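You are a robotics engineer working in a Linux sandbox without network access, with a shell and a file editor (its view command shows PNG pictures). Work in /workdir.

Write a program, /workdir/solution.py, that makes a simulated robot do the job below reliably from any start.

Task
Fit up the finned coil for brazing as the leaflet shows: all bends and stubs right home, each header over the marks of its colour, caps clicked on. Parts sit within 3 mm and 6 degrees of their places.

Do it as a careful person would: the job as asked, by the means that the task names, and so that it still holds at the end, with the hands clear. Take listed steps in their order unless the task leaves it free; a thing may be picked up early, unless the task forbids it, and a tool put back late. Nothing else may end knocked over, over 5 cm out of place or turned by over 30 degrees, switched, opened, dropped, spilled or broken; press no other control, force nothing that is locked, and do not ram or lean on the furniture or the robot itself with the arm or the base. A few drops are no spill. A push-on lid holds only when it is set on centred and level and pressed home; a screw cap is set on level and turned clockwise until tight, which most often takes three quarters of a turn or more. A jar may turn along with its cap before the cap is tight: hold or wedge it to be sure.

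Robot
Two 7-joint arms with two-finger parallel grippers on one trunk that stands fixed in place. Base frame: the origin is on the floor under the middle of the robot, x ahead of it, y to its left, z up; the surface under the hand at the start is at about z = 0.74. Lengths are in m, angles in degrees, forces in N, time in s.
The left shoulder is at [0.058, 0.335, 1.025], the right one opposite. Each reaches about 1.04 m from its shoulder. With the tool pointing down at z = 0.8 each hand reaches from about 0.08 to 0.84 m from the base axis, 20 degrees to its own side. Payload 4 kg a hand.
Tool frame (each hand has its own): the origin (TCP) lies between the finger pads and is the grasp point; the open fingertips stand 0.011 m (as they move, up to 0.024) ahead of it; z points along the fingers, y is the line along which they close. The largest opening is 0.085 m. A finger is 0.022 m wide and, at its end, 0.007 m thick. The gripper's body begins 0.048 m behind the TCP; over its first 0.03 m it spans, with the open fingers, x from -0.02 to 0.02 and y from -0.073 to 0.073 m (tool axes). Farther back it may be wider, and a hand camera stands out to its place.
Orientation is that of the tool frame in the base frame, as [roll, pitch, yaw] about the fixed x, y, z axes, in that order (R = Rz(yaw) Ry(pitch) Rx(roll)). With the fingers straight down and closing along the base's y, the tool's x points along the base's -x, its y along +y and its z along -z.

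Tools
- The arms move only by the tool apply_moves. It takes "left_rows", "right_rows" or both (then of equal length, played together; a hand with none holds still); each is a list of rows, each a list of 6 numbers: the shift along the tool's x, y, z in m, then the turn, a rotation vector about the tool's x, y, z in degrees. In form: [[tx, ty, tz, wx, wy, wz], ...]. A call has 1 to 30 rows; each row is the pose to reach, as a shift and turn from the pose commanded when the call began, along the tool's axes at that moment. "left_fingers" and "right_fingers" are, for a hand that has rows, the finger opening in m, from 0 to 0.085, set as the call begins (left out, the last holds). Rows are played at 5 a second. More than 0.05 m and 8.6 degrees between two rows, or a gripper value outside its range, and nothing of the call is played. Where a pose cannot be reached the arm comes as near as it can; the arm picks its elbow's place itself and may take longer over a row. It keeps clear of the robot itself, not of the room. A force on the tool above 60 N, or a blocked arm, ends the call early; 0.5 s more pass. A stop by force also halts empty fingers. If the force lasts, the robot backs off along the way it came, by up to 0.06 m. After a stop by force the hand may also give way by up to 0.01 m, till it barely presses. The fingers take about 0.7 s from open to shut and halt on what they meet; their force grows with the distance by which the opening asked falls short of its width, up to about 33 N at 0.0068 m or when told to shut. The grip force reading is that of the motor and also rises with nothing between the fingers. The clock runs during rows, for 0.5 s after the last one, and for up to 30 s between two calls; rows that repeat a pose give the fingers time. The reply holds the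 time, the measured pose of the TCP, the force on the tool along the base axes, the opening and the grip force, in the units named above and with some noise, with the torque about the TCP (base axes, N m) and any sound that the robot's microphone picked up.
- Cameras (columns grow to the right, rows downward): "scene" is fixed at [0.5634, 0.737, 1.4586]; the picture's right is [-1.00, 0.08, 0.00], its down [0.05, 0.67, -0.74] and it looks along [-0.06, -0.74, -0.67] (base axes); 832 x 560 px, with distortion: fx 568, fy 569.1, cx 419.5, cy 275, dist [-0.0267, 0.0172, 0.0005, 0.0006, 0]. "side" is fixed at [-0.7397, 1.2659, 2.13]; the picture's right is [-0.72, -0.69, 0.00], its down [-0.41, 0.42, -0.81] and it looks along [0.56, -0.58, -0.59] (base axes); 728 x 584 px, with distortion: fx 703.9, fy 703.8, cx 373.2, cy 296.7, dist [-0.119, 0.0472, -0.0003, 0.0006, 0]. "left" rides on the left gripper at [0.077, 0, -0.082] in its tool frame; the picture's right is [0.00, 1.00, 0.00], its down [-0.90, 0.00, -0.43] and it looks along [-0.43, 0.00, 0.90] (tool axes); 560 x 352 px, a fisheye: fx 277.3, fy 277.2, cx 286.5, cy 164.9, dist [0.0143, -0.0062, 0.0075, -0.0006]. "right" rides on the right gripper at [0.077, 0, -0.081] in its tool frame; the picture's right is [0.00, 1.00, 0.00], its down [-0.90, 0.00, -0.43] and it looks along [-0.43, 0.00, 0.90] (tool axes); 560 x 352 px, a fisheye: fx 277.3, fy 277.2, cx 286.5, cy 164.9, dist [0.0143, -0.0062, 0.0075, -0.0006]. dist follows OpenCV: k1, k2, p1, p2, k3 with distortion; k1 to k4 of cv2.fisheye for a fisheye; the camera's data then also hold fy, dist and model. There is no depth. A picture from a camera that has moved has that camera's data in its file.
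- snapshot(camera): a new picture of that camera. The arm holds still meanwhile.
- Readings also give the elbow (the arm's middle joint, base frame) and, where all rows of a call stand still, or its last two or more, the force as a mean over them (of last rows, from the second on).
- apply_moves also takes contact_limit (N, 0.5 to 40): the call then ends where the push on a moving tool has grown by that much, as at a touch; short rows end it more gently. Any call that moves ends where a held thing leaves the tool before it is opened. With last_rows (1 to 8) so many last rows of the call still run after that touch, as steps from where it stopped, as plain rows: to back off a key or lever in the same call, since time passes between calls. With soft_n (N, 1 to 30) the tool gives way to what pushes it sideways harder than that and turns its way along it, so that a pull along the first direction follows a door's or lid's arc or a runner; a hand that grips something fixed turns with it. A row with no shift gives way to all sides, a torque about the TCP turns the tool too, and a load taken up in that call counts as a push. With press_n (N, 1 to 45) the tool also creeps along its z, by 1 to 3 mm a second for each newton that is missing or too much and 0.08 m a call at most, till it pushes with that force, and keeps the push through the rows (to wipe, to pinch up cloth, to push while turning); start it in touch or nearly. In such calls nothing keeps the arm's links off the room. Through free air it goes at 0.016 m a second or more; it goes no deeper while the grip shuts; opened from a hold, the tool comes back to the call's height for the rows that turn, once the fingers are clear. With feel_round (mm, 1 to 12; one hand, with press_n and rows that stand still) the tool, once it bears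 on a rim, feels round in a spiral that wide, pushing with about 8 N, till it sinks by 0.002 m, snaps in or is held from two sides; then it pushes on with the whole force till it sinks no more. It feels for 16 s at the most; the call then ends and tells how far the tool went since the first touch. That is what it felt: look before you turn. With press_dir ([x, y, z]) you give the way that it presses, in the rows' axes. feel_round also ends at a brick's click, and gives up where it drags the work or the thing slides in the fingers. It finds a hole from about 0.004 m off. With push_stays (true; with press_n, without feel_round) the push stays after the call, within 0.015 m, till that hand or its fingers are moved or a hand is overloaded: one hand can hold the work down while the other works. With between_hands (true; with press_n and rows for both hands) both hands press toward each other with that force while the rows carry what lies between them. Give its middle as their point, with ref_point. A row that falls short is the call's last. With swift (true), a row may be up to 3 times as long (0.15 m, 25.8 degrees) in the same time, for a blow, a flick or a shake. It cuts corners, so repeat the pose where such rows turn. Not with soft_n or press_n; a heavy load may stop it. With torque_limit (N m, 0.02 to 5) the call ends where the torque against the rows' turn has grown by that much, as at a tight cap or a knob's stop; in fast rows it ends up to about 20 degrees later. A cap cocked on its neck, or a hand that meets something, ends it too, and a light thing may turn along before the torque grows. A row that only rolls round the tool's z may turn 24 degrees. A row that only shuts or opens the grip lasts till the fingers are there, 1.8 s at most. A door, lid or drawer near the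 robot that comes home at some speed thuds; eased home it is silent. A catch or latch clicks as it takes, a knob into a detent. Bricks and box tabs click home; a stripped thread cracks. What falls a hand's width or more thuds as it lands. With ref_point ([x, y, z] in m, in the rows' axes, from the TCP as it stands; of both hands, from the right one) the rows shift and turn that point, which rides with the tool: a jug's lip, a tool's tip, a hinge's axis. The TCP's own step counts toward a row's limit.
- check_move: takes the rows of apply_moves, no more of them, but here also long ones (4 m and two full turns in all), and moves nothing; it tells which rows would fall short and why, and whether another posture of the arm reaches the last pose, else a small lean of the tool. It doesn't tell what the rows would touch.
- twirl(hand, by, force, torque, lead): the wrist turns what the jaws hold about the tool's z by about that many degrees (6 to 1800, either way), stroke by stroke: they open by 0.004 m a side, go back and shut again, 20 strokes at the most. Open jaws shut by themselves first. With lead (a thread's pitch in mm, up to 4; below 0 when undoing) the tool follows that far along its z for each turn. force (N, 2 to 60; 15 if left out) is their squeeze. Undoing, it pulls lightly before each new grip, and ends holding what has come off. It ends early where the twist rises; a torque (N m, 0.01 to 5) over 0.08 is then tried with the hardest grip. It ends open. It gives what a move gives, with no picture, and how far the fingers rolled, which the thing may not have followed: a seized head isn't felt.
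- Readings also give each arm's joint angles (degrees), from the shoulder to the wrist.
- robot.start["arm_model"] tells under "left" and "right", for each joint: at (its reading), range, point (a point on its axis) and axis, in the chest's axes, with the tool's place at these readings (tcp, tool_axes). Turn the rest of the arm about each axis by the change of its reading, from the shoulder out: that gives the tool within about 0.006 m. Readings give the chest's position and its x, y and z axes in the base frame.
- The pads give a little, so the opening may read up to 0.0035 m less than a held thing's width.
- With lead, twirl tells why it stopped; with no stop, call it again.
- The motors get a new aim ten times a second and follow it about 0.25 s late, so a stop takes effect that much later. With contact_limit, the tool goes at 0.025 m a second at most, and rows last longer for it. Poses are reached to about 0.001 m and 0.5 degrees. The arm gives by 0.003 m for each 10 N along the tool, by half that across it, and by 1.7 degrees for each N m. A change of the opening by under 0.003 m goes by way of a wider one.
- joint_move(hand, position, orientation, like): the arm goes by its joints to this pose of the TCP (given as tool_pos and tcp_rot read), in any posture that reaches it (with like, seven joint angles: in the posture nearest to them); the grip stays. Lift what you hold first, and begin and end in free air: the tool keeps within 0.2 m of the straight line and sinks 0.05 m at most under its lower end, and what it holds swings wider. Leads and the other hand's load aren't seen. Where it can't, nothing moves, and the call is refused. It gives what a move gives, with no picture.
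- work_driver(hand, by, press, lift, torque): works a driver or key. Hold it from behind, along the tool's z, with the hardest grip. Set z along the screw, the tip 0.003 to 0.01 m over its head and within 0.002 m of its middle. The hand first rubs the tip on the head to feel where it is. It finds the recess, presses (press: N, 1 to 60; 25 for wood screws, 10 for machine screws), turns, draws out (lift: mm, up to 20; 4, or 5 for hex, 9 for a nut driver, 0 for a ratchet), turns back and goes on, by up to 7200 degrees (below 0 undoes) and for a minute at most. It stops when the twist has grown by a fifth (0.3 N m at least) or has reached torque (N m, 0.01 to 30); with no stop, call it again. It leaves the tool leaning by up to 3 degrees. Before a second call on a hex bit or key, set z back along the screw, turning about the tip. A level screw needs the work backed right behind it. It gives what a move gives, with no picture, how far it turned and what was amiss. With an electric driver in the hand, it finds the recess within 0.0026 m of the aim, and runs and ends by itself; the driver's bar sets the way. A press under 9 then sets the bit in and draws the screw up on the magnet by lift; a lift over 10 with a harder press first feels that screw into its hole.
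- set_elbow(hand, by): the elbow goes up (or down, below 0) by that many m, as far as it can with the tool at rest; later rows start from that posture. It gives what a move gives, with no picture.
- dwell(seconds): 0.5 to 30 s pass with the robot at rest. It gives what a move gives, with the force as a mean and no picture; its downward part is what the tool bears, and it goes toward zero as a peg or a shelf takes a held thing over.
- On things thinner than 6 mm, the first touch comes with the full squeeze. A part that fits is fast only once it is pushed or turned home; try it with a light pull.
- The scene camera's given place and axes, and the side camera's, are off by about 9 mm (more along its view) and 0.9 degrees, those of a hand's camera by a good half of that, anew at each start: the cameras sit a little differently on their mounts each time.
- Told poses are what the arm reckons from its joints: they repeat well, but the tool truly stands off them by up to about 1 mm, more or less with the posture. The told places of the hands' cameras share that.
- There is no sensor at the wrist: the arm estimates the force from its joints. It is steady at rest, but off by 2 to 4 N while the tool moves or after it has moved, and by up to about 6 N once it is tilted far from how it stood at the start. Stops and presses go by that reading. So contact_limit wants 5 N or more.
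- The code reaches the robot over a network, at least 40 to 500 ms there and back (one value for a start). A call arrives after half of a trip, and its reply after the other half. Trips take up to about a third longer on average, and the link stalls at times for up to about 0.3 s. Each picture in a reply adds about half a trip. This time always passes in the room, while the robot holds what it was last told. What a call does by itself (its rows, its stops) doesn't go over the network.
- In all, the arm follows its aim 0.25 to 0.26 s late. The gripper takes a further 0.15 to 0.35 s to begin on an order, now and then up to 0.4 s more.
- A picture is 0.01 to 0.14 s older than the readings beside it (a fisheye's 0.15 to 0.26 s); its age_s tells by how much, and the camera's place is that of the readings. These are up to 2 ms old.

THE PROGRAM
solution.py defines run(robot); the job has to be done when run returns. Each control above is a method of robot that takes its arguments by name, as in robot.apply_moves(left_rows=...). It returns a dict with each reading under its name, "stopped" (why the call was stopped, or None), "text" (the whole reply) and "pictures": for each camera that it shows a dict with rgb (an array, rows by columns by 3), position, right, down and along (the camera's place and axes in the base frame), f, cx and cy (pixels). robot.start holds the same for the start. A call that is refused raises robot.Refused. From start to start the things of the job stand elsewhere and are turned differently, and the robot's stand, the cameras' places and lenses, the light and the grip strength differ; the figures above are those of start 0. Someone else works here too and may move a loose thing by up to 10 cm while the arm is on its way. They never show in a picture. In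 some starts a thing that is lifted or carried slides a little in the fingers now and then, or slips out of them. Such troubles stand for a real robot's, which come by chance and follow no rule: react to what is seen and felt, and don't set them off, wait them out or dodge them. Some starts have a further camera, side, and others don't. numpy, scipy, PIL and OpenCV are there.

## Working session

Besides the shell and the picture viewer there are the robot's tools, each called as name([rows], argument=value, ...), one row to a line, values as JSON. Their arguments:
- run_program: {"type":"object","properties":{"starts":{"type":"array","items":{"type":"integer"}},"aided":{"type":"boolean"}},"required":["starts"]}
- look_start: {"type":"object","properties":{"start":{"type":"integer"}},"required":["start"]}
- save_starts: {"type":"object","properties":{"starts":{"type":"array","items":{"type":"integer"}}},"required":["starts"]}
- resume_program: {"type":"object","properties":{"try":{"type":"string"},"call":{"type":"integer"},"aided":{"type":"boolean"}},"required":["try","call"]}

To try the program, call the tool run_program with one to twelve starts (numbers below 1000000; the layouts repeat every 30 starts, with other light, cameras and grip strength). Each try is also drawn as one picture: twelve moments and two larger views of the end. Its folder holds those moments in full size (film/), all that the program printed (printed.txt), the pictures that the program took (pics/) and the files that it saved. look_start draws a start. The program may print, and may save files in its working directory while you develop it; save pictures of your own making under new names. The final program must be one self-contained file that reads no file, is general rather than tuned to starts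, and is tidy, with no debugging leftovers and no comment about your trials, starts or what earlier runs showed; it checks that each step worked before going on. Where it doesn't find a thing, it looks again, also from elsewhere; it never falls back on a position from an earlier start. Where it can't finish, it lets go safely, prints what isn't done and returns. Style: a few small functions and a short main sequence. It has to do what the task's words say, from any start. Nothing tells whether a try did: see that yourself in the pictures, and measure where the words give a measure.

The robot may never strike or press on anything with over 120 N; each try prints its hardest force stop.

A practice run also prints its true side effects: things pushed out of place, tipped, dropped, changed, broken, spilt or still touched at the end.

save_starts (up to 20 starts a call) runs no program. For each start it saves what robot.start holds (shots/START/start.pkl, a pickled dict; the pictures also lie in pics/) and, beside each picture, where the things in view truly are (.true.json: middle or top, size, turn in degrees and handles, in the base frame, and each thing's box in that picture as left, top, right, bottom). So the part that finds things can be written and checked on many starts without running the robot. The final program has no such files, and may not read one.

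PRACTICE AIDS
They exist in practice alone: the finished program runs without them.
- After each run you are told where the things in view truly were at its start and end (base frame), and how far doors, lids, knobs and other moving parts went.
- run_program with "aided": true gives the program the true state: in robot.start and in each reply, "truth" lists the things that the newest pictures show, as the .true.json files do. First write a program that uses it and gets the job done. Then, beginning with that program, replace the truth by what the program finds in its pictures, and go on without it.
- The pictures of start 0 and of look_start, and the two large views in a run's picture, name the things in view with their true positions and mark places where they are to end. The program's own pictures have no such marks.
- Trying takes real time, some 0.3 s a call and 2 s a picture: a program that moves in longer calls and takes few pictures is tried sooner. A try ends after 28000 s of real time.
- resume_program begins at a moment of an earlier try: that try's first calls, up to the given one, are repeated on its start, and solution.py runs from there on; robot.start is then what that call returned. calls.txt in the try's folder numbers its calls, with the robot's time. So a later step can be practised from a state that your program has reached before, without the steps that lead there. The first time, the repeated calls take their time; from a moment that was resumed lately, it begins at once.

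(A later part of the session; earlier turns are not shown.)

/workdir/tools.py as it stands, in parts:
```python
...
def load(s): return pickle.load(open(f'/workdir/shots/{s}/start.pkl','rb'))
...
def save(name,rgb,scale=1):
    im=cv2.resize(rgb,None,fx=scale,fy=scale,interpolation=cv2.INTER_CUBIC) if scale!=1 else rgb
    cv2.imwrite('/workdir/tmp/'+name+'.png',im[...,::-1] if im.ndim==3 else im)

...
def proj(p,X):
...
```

run_program(starts=[0])

```text
start 0: the program ran to its end; ended at 141 s after 110 calls; force stops 0; side effects: none; picture: runs/008_start0/film.png
truly, at the start (base frame, m): finned coil middle [0.575, -0.002, 0.792], turned -87.0 degrees; short bend middle [0.413, 0.367, 0.776], turned -91.0 degrees; short bend middle [0.411, 0.267, 0.776], turned -91.0 degrees; short bend middle [0.475, 0.366, 0.776], turned -91.0 degrees; short bend middle [0.473, 0.266, 0.776], turned -91.0 degrees; short bend middle [0.537, 0.365, 0.776], turned -91.0 degrees; short bend middle [0.535, 0.265, 0.776], turned -91.0 degrees; short bend middle [0.599, 0.365, 0.776], turned -91.0 degrees; short bend middle [0.597, 0.265, 0.776], turned -91.0 degrees; short bend middle [0.661, 0.364, 0.776], turned -91.0 degrees; short bend middle [0.659, 0.264, 0.776], turned -91.0 degrees; long bend middle [0.429, -0.294, 0.776], turned -88.0 degrees; long bend middle [0.487, -0.292, 0.776], turned -88.0 degrees; stub tube middle [0.668, -0.516, 0.771], turned 80.0 degrees; stub tube middle [0.395, -0.093, 0.771], turned 73.0 degrees; stub tube middle [0.382, -0.416, 0.771], turned 134.0 degrees
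truly, at the end (base frame, m): finned coil middle [0.575, -0.002, 0.792], turned -87.0 degrees; short bend middle [0.413, 0.367, 0.776], turned -91.0 degrees; short bend middle [0.411, 0.267, 0.776], turned -91.0 degrees; short bend middle [0.475, 0.366, 0.776], turned -91.0 degrees; short bend middle [0.473, 0.266, 0.776], turned -91.0 degrees; short bend middle [0.537, 0.365, 0.776], turned -91.0 degrees; short bend middle [0.535, 0.265, 0.776], turned -91.0 degrees; short bend middle [0.599, 0.365, 0.776], turned -91.0 degrees; short bend middle [0.597, 0.265, 0.776], turned -91.0 degrees; short bend middle [0.661, 0.364, 0.776], turned -91.0 degrees; short bend middle [0.659, 0.264, 0.776], turned -91.0 degrees; long bend middle [0.429, -0.294, 0.776], turned -88.0 degrees; long bend middle [0.487, -0.292, 0.776], turned -88.0 degrees; stub tube middle [0.668, -0.516, 0.771], turned 80.0 degrees; stub tube middle [0.658, -0.148, 0.861], turned 75.0 degrees; stub tube middle [0.558, -0.153, 0.861], turned 130.0 degrees
3.1, -32.4, 59.9, 21.7, 82.5, 61.1] None []
down [0.6075, -0.1525, 0.96] [179.8, 0.0, 91.8] F [1.1, 1.8, 7.8] w 0.0228 32.8 j [2.3, 44.1, -33.6, 63.6, 23.2, 78.3, 59.1] None []
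back [0.607, -0.1541, 0.9794] [-179.8, 0.1, 91.8] F [0.0, 0.0, 0.4] w 0.0228 33.0 j [2.6, 43.5, -33.7, 60.9, 22.7, 81.7, 59.9] None []
-- 2 0 [ 0.6075 -0.1523  0.    ] [0.6074, -0.1523, 0.9852] [180.0, -0.4, 91.8] F [-0.2, 1.2, 1.9] w 0.0228 33.0 j [2.5, 43.2, -33.9, 60.2, 22.2, 82.3, 60.1] None []
down [0.6083, -0.1519, 0.9605] [179.8, 0.0, 92.3] F [-0.8, 1.1, 2.2] w 0.0228 32.8 j [2.5, 44.1, -33.3, 63.3, 23.0, 78.4, 59.7] stopped in row 11 (right hand): the force on the tool changed by as much as was asked; the commanded pose now lies on the row's line, as far along as the tool got []
back [0.6075, -0.1533, 0.9849] [-179.7, -0.1, 91.7] F [0.8, 1.7, -0.5] w 0.0228 33.2 j [2.8, 43.4, -33.4, 59.8, 22.2, 82.7, 60.2] None []
-- 0 0 [ 0.6074 -0.1503  0.    ] [0.6077, -0.1508, 0.9849] [-179.7, -0.4, 91.9] F [0.2, 0.4, -0.6] w 0.0228 32.8 j [2.9, 43.5, -33.5, 59.7, 22.0, 82.6, 60.3] None []
down [0.6081, -0.1506, 0.9604] [179.6, 0.2, 91.8] F [-0.1, 1.1, 2.3] w 0.0228 33.0 j [3.0, 43.9, -32.8, 63.4, 22.9, 78.2, 59.1] stopped in row 10 (right hand): the force on the tool changed by as much as was asked; the commanded pose now lies on the row's line, as far along as the tool got []
push [0.6081, -0.1504, 0.9602] [179.5, 0.2, 91.8] F [-0.8, 1.9, 5.8] w 0.0228 32.6 j [3.0, 43.9, -32.8, 63.6, 22.9, 78.0, 59.1] None []
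[]
push [0.6082, -0.1502, 0.9599] [179.5, 0.0, 91.8] F [-0.6, 0.6, 10.1] w 0.0228 32.5 j [2.9, 43.9, -32.8, 63.6, 22.8, 77.9, 59.1] None []
[]
push [0.6076, -0.1498, 0.959] [179.5, 0.1, 91.8] F [-0.2, -0.9, 12.2] w 0.0228 33.0 j [3.0, 43.9, -32.7, 63.8, 22.9, 77.8, 59.0] None [('heard', 'snap')]
['heard: snap']
push [0.608, -0.1495, 0.959] [179.5, 0.2, 91.8] F [-2.1, -0.2, 17.0] w 0.0228 32.4 j [3.1, 44.0, -32.7, 63.6, 22.9, 77.9, 59.0] None []
[]
push [0.6079, -0.1496, 0.959] [179.3, 0.0, 91.8] F [-1.8, 0.0, 21.7] w 0.0228 33.2 j [3.0, 43.8, -32.7, 64.0, 22.9, 77.5, 59.0] None []
[]
[ 0.0006 -0.0002 -0.0003] -180 0 [ 0.634 -0.15   1.055] [13.0, 43.9, -12.3, 40.5, 8.3, 96.1, -21.0]
[ 0.0006 -0.001   0.0016] -240 10 [ 0.632 -0.193  1.048] [7.2, 44.7, -4.0, 40.0, -6.4, 99.2, -71.1]
[-0.0004  0.0005 -0.0001] -270 25 [ 0.607 -0.231  1.031] [-7.0, 35.0, -6.5, 66.2, -21.9, 80.5, -84.2]
[ 0.0007  0.0001 -0.0011] -300 30 [ 0.562 -0.228  1.024] [-6.5, 19.5, -2.8, 95.3, -31.8, 55.2, -99.9]
```

```bash
cd /workdir; d=$(ls -d runs/* | tail -1); sed -E 's/ j \[[^]]*\]//' $d/printed.txt | cut -c1-150 | head -64
```

```text
grip [0.3949, -0.0931, 0.8003] [179.9, 0.3, 90.1] F [0.6, 0.7, 1.4] w 0.0156 32.4 None []
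-- 3 0 [ 0.6575 -0.1509  0.    ] [0.6571, -0.1505, 0.9112] [179.9, 0.0, 90.0] F [1.7, 1.4, 1.9] w 0.0156 32.7 None []
down [0.6571, -0.1495, 0.8899] [179.8, -0.5, 90.0] F [-1.9, 2.9, 9.9] w 0.0156 33.4 None []
back [0.6586, -0.154, 0.9047] [-179.5, 0.0, 89.9] F [0.4, 0.6, -0.9] w 0.0156 32.8 None []
-- 2 0 [ 0.6575 -0.1499  0.    ] [0.6577, -0.1497, 0.9112] [-179.7, -0.2, 89.9] F [1.1, 1.1, -0.1] w 0.0156 32.7 None []
down [0.6575, -0.1493, 0.89] [-180.0, 0.1, 90.1] F [-2.7, 1.9, 9.6] w 0.0156 32.8 None []
back [0.6584, -0.1513, 0.9061] [179.9, 0.2, 90.0] F [2.0, 2.0, -0.2] w 0.0156 33.0 None []
-- 0 0 [ 0.6574 -0.1479  0.    ] [0.6574, -0.1475, 0.9113] [-180.0, 0.2, 90.0] F [-0.1, 1.1, 0.7] w 0.0156 33.0 None []
down [0.6573, -0.1487, 0.8902] [-180.0, 0.3, 90.0] F [-2.2, -2.7, 7.3] w 0.0156 32.0 None []
push [0.6574, -0.1485, 0.8901] [179.9, 0.2, 90.0] F [-2.8, -3.5, 11.5] w 0.0156 32.2 None []
[]
grip [0.3821, -0.4147, 0.7999] [-179.9, -0.1, 90.0] F [0.4, 0.6, 0.8] w 0.016 32.9 None []
-- 0 0 [ 0.5575 -0.1526  0.    ] [0.558, -0.1518, 0.9117] [-179.9, -0.1, 89.9] F [0.9, -0.1, -0.9] w 0.016 32.5 None []
down [0.5572, -0.1526, 0.8893] [180.0, -0.1, 89.8] F [0.1, 1.1, 2.0] w 0.016 32.7 stopped in row 10 (right hand): the force on the tool changed by as 
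push [0.5573, -0.1525, 0.8893] [180.0, -0.1, 89.8] F [-1.1, 0.3, 6.7] w 0.016 33.0 None []
[]
grip [0.7036, -0.3566, 0.7924] [-180.0, -5.0, 123.2] F [2.8, 0.7, -0.6] w 0.028 32.7 None []
-- 3 0 [ 0.6076 -0.1533  0.    ] [0.6072, -0.154, 0.9506] [179.9, 0.0, -177.5] F [-0.8, 1.8, -2.0] w 0.0276 32.6 None []
down [0.6075, -0.1525, 0.9249] [-179.9, -0.3, -177.5] F [-0.8, -0.2, 1.4] w 0.0276 32.4 stopped in row 12 (right hand): the force on the tool changed 
back [0.6074, -0.1542, 0.9491] [-179.9, 0.2, -177.0] F [1.0, 1.2, -2.1] w 0.0276 32.3 None []
-- 2 0 [ 0.6075 -0.1523  0.    ] [0.6075, -0.152, 0.9502] [-179.8, 0.2, -177.5] F [0.4, 0.5, -1.3] w 0.0276 33.1 None []
down [0.6077, -0.152, 0.9247] [179.6, -0.3, -177.0] F [0.1, 1.4, 1.0] w 0.0276 32.4 stopped in row 12 (right hand): the force on the tool changed by a
back [0.6076, -0.1529, 0.949] [179.8, -0.1, -177.5] F [0.1, 2.2, -1.2] w 0.0276 32.4 None []
-- 0 3 [ 0.6104 -0.1501  0.    ] [0.6096, -0.1504, 0.9502] [179.8, 0.0, -177.4] F [1.2, 0.8, -1.9] w 0.0276 32.4 None []
down [0.6104, -0.1506, 0.9388] [-180.0, -0.2, -177.5] F [1.0, 2.3, 0.4] w 0.0276 33.3 stopped in row 8 (right hand): the force on the tool changed by 
back [0.6099, -0.1494, 0.9494] [179.9, -0.2, -177.5] F [-0.1, 2.2, -1.4] w 0.0276 33.1 None []
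-- 0 2 [ 0.6094 -0.1502  0.    ] [0.6091, -0.1491, 0.9503] [179.9, -0.3, -177.5] F [0.6, 0.8, -0.1] w 0.0276 32.4 None []
down [0.6101, -0.1504, 0.9387] [180.0, 0.0, -177.5] F [-0.9, 0.3, 0.0] w 0.0276 32.8 stopped in row 8 (right hand): the force on the tool changed by a
back [0.609, -0.1494, 0.9502] [180.0, 0.0, -177.0] F [0.2, -0.4, -0.7] w 0.0276 32.9 None []
-- 0 0 [ 0.6074 -0.1503  0.    ] [0.6064, -0.1505, 0.95] [-179.9, -0.1, -177.0] F [0.8, 1.6, -2.8] w 0.0276 32.5 None []
down [0.6082, -0.1506, 0.9249] [-179.9, 0.0, -177.5] F [0.4, 0.8, 2.0] w 0.0276 32.7 stopped in row 12 (right hand): the force on the tool changed by 
push [0.6076, -0.1508, 0.9248] [-179.9, 0.1, -177.5] F [0.3, -0.2, 5.7] w 0.0276 32.6 None []
[]
push [0.6081, -0.1508, 0.9248] [-179.8, 0.1, -177.5] F [-1.5, -2.2, 10.0] w 0.0276 32.7 None []
[]
push [0.6084, -0.1505, 0.9245] [-179.7, 0.1, -177.5] F [-2.5, -2.9, 12.6] w 0.0276 32.8 None []
[]
grip [0.4908, -0.3943, 0.7864] [179.8, 0.2, 91.8] F [1.5, 1.6, 1.0] w 0.0228 33.1 None []
-- 3 0 [ 0.6076 -0.1533  0.    ] [0.6078, -0.1527, 0.9858] [-180.0, 0.1, 92.4] F [-0.5, 1.4, 1.3] w 0.0228 33.1 None []
down [0.6075, -0.1525, 0.96] [179.8, 0.0, 91.8] F [1.1, 1.8, 7.8] w 0.0228 32.8 None []
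back [0.607, -0.1541, 0.9794] [-179.8, 0.1, 91.8] F [0.0, 0.0, 0.4] w 0.0228 33.0 None []
-- 2 0 [ 0.6075 -0.1523  0.    ] [0.6074, -0.1523, 0.9852] [180.0, -0.4, 91.8] F [-0.2, 1.2, 1.9] w 0.0228 33.0 None []
down [0.6083, -0.1519, 0.9605] [179.8, 0.0, 92.3] F [-0.8, 1.1, 2.2] w 0.0228 32.8 stopped in row 11 (right hand): the force on the tool changed by as
back [0.6075, -0.1533, 0.9849] [-179.7, -0.1, 91.7] F [0.8, 1.7, -0.5] w 0.0228 33.2 None []
-- 0 0 [ 0.6074 -0.1503  0.    ] [0.6077, -0.1508, 0.9849] [-179.7, -0.4, 91.9] F [0.2, 0.4, -0.6] w 0.0228 32.8 None []
down [0.6081, -0.1506, 0.9604] [179.6, 0.2, 91.8] F [-0.1, 1.1, 2.3] w 0.0228 33.0 stopped in row 10 (right hand): the force on the tool changed by as
push [0.6081, -0.1504, 0.9602] [179.5, 0.2, 91.8] F [-0.8, 1.9, 5.8] w 0.0228 32.6 None []
[]
push [0.6082, -0.1502, 0.9599] [179.5, 0.0, 91.8] F [-0.6, 0.6, 10.1] w 0.0228 32.5 None []
[]
push [0.6076, -0.1498, 0.959] [179.5, 0.1, 91.8] F [-0.2, -0.9, 12.2] w 0.0228 33.0 None [('heard', 'snap')]
['heard: snap']
push [0.608, -0.1495, 0.959] [179.5, 0.2, 91.8] F [-2.1, -0.2, 17.0] w 0.0228 32.4 None []
[]
push [0.6079, -0.1496, 0.959] [179.3, 0.0, 91.8] F [-1.8, 0.0, 21.7] w 0.0228 33.2 None []
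[]
[ 0.0006 -0.0002 -0.0003] -180 0 [ 0.634 -0.15   1.055] [13.0, 43.9, -12.3, 40.5, 8.3, 96.1, -21.0]
[ 0.0006 -0.001   0.0016] -240 10 [ 0.632 -0.193  1.048] [7.2, 44.7, -4.0, 40.0, -6.4, 99.2, -71.1]
[-0.0004  0.0005 -0.0001] -270 25 [ 0.607 -0.231  1.031] [-7.0, 35.0, -6.5, 66.2, -21.9, 80.5, -84.2]
[ 0.0007  0.0001 -0.0011] -300 30 [ 0.562 -0.228  1.024] [-6.5, 19.5, -2.8, 95.3, -31.8, 55.2, -99.9]
```

```bash
cd /workdir
python3 -c "
from tools import *
L=pickle.load(open('runs/008_start0/log.pkl','rb'))
print([t for t,n,r in L])
ims=[r['pictures'][n]['rgb'] for t,n,r in L]
ims=[ims[i] for i in (0,1,5,6,8,9,12,13,14)]
save('a',np.vstack([np.hstack(ims[i:i+3]) for i in (0,3,6)]),1)
"
```

```text
['pre', 'hover', 'pre', 'hover', 'stubs', 'pre', 'hover', 'header', 'pre', 'hover', 'cap', 'final', 'final', 'final', 'final']
```

View /workdir/tmp/a.png

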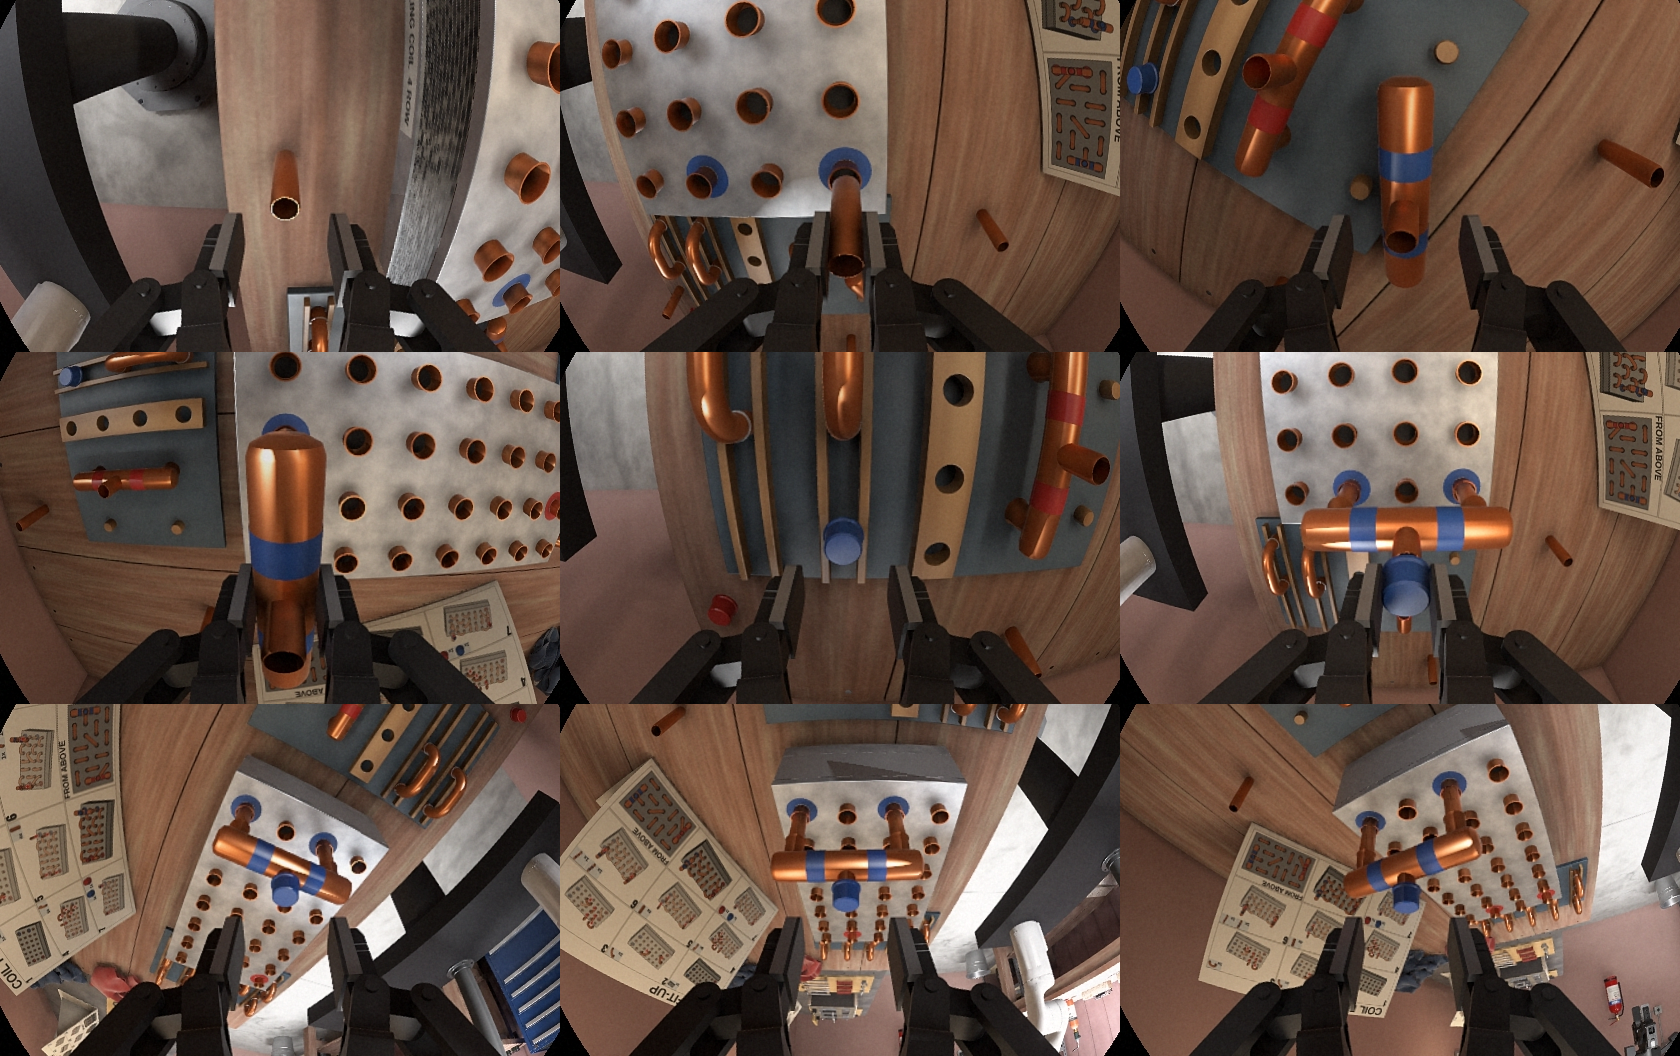

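```bash
cd /workdir; cat > t6.py <<'E'
from tools import *
ims=[]
for s in (0,1,9,14,16,18,19,21,29):
    d=load(s); p=d['pictures']['right']
    x,y=np.meshgrid(np.arange(1.2,0.1,-.002),np.arange(0.25,-.85,-.002),indexing='ij')
    q=proj(p,np.stack([x,y,x*0+.74],-1)).astype(np.float32)
    im=cv2.remap(p['rgb'],q[...,0],q[...,1],cv2.INTER_LINEAR)
    for yy in np.arange(-.8,.25,.1): c=int((.25-yy)/.002); cv2.line(im,(c,0),(c,550),(0,160,0),1); cv2.putText(im,'%.1f'%yy,(c,10),0,.35,(255,255,0))
    for xx in np.arange(.2,1.2,.1): c=int((1.2-xx)/.002); cv2.line(im,(0,c),(550,c),(0,160,0),1); cv2.putText(im,'%.1f'%xx,(0,c),0,.35,(255,255,0))
    cv2.putText(im,str(s),(30,50),0,1,(255,255,0),2)
    ims.append(im[:550,:550])
save('a',np.vstack([np.hstack(ims[i:i+3]) for i in (0,3,6)]),1)
E
python3 t6.py
```

```text
(no output)
```

View /workdir/tmp/a.png

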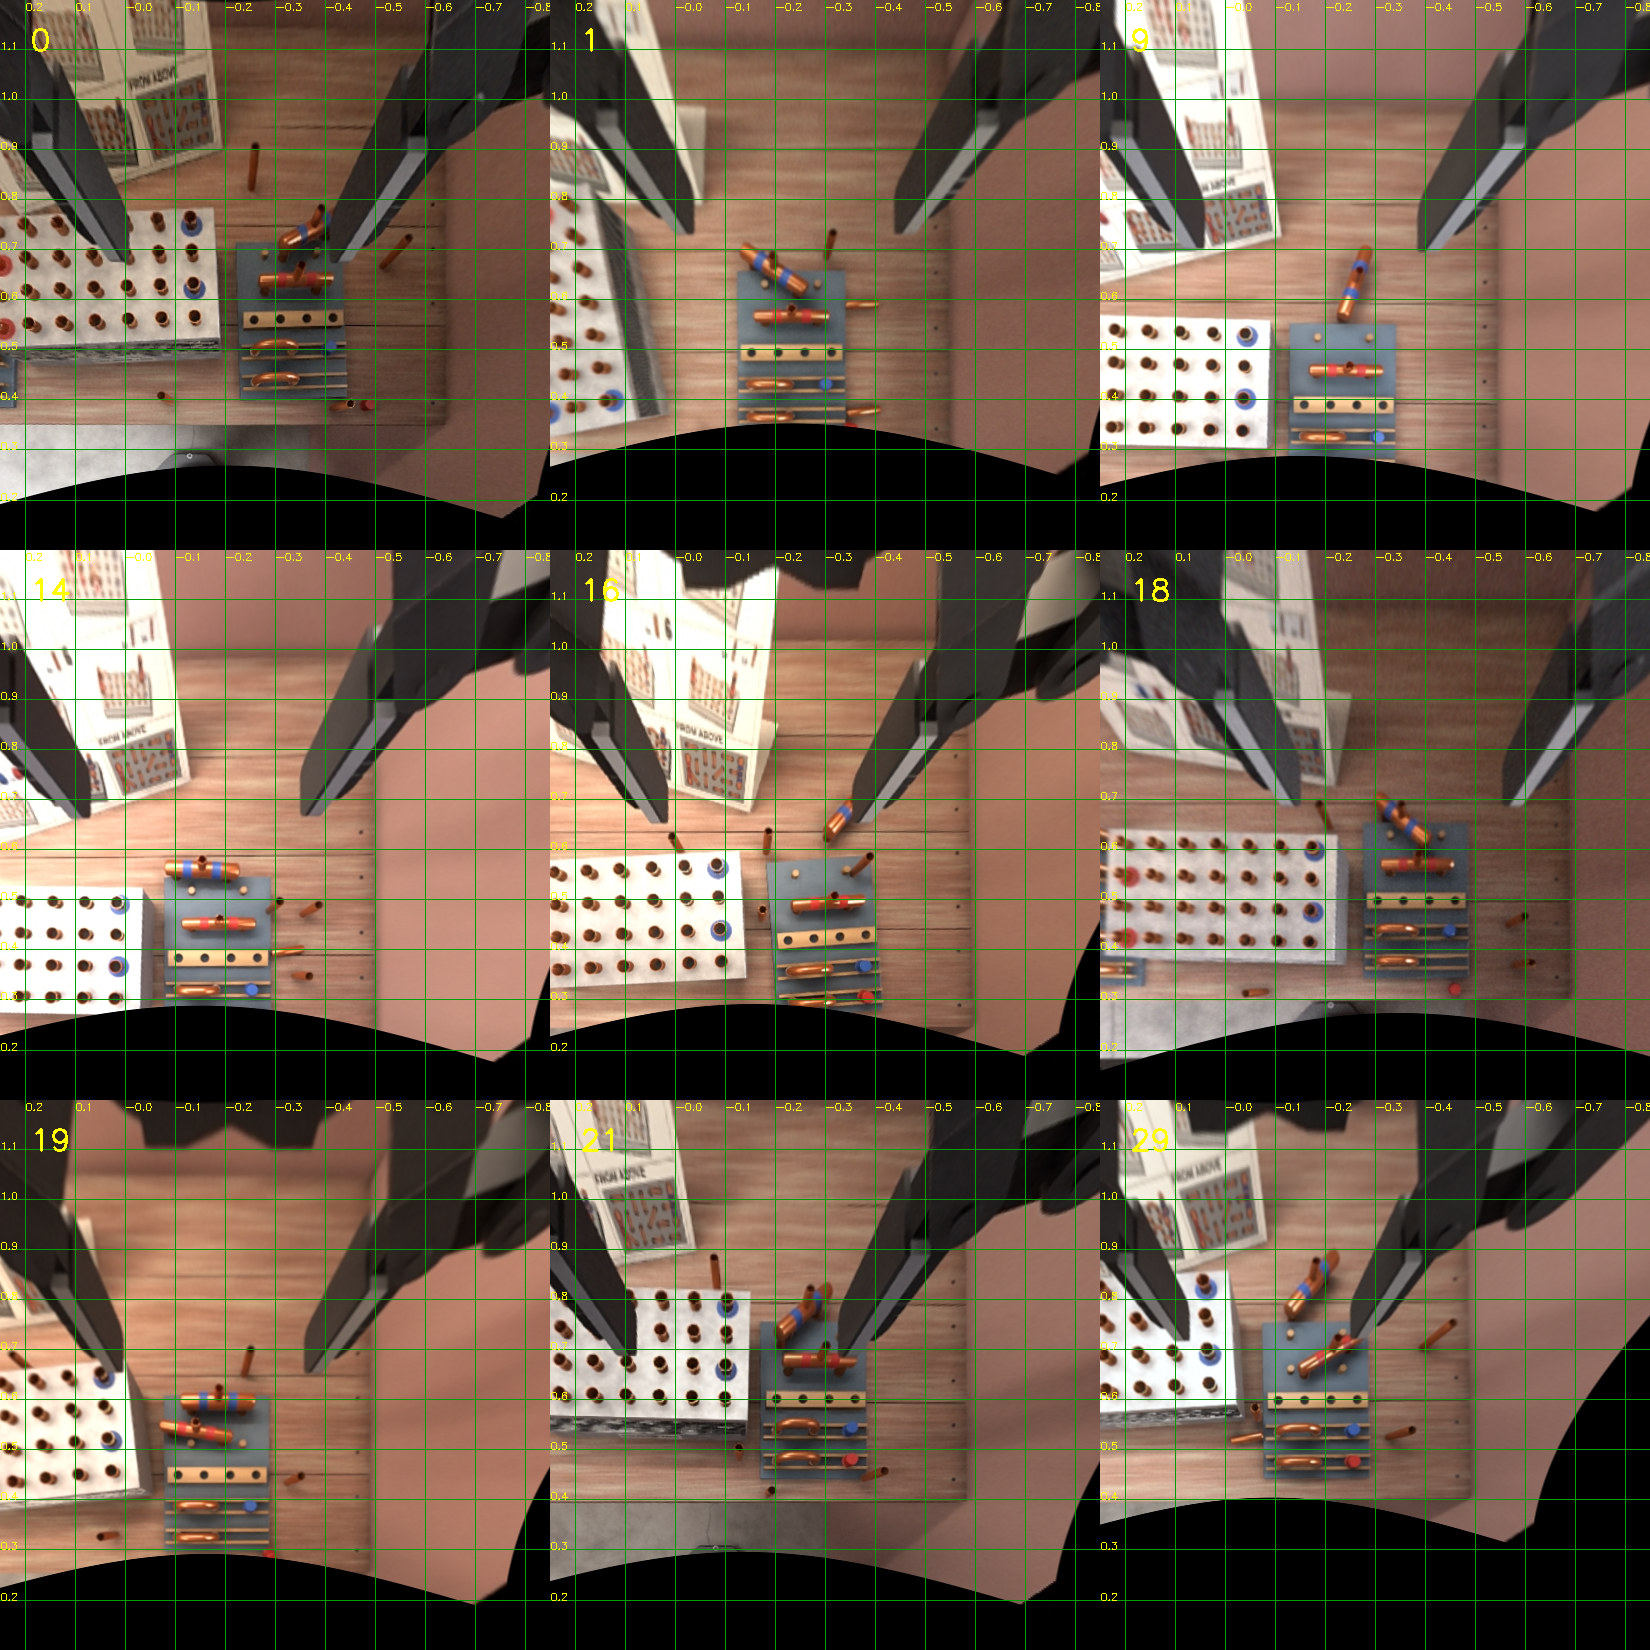

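```bash
cd /workdir && ls && cat build.sh && cat tools.py && cat lib0.py
```

```text
build.sh
e1.py
e2.py
e3.py
lib0.py
pics
runs
shots
solution.py
start0
t1.py
t2.py
t3.py
t4.py
t5.py
t6.py
tmp
tools.py
vis0.py
#!/bin/bash
cat "$@" > /workdir/solution.py
import pickle, json, numpy as np, cv2
def load(s): return pickle.load(open(f'/workdir/shots/{s}/start.pkl','rb'))
def truth(s):
    out={}
    for c in ['scene','left','right','side']:
        try:
            for t in json.load(open(f'/workdir/shots/{s}/pics/000_{c}.true.json'))['things']:
                out[(t['name'],tuple(t['centre']))]=t
        except FileNotFoundError: pass
    return list(out.values())
def save(name,rgb,scale=1):
    im=cv2.resize(rgb,None,fx=scale,fy=scale,interpolation=cv2.INTER_CUBIC) if scale!=1 else rgb
    cv2.imwrite('/workdir/tmp/'+name+'.png',im[...,::-1] if im.ndim==3 else im)

def rays(p,uv):
    uv=np.asarray(uv,float).reshape(-1,1,2)
    K=np.array([[p['f'],0,p['cx']],[0,p['fy'],p['cy']],[0,0,1]])
    D=np.asarray(p['dist'],float)
    n=(cv2.fisheye.undistortPoints(uv,K,D) if p['model']=='fisheye' else cv2.undistortPoints(uv,K,D)).reshape(-1,2)
    R=np.array([p['right'],p['down'],p['along']])
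    d=np.c_[n,np.ones(len(n))]@R
    return d/np.linalg.norm(d,axis=1,keepdims=True)
def onz(p,uv,z):
    d=rays(p,uv); o=np.asarray(p['position'])
    return o+d*((z-o[2])/d[:,2])[:,None]
def proj(p,X):
    X=np.asarray(X,float); sh=X.shape[:-1]
    R=np.array([p['right'],p['down'],p['along']])
    c=(X.reshape(-1,3)-p['position'])@R.T
    k=p['dist']
    if p['model']=='fisheye':
        r=np.hypot(c[:,0],c[:,1])+1e-12; t=np.arctan2(r,c[:,2]); t2=t*t
        s=t*(1+t2*(k[0]+t2*(k[1]+t2*(k[2]+t2*k[3]))))/r
        x,y=c[:,0]*s,c[:,1]*s
    else:
        a,b=c[:,0]/c[:,2],c[:,1]/c[:,2]; r2=a*a+b*b; s=1+r2*(k[0]+r2*(k[1]+r2*k[4]))
        x=a*s+2*k[2]*a*b+k[3]*(r2+2*a*a); y=b*s+k[2]*(r2+2*b*b)+2*k[3]*a*b
    return np.stack([p['f']*x+p['cx'],p['fy']*y+p['cy']],-1).reshape(sh+(2,))
def loadpic(path):
    p=json.load(open(path.replace('.png','.json')))
    p={k:(np.array(v) if isinstance(v,list) else v) for k,v in p.items()}
    p['rgb']=cv2.imread(path)[...,::-1].copy()
    return p
def tri(ps,uvs):
    A=np.zeros((3,3)); b=np.zeros(3)
    for p,uv in zip(ps,uvs):
        d=rays(p,[uv])[0]; M=np.eye(3)-np.outer(d,d); A+=M; b+=M@p['position']
    return np.linalg.solve(A,b)
import numpy as np, cv2, pickle, time
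from scipy.spatial.transform import Rotation as Rot
DOWN=np.diag([-1.,1,-1])
CAM=np.array([0.077,0,-0.082]); ALONG=np.array([-0.43,0,0.903])
def rz(a): return Rot.from_euler('z',a,degrees=True).as_matrix()
def ry(a): return Rot.from_euler('y',a,degrees=True).as_matrix()
def rx(a): return Rot.from_euler('x',a,degrees=True).as_matrix()
LOG=[]
class Arm:
    def __init__(s,robot,name):
        s.r=robot; s.n=name; s.last=robot.start; s.sync()
    def sync(s): s.p,s.R=np.array(s.last[s.n+'_tool_pos']),Rot.from_euler('xyz',s.last[s.n+'_tcp_rot'],degrees=True).as_matrix()
    def rows(s,rows,fingers=None,**kw):
        a={s.n+'_rows':[list(map(float,r)) for r in rows]}
        if fingers is not None: a[s.n+'_fingers']=fingers
        s.last=s.r.apply_moves(**a,**kw); s.sync(); return s.last
    def go(s,p=None,R=None,fingers=None,step=0.04,hold=0,**kw):
        p=s.p if p is None else np.array(p,float); R=s.R if R is None else R
        while True:
            d=s.R.T@(p-s.p); w=Rot.from_matrix(s.R.T@R).as_rotvec(degrees=True)
            n=max(1,int(np.ceil(max(np.linalg.norm(d)/step,np.linalg.norm(w)/8))))
            m=min(n,30-hold)
            s.rows([np.r_[d,w]*min(i+1,m)/n for i in range(m+hold)],fingers,**kw)
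            if s.last['stopped'] or m==n: return s.last
    def fine(s,p,R):
        s.go(p,R); s.go(p,R)
    def grip(s,w): return s.rows([[0]*6],w)
    def snap(s,tag=''):
        r=s.r.snapshot(camera=s.n); LOG.append((tag,s.n,r)); return r['pictures'][s.n]
    def show(s,tag):
        r=s.last; n=s.n
        print(tag,r[n+'_tool_pos'],r[n+'_tcp_rot'],'F',r[n+'_ft_force'],'w',r[n+'_grip_width'],r[n+'_gripper_force'],'j',r[n+'_joint angles'],r['stopped'],[ (k,v) for k,v in r.items() if 'sound' in k or 'hear' in k])
def look(A,c,yaw,dist,pitch=0,tag=''):
    R=rz(yaw)@ry(-pitch)@DOWN
    p=np.array(c)-R@ALONG*dist-R@CAM
    r=A.go(p,R)
    print(np.round(A.p-p,4),yaw,pitch,np.round(p,3),r[A.n+'_joint angles'])
    A.snap(tag)
def dump(): pickle.dump(LOG,open('log.pkl','wb'))
```

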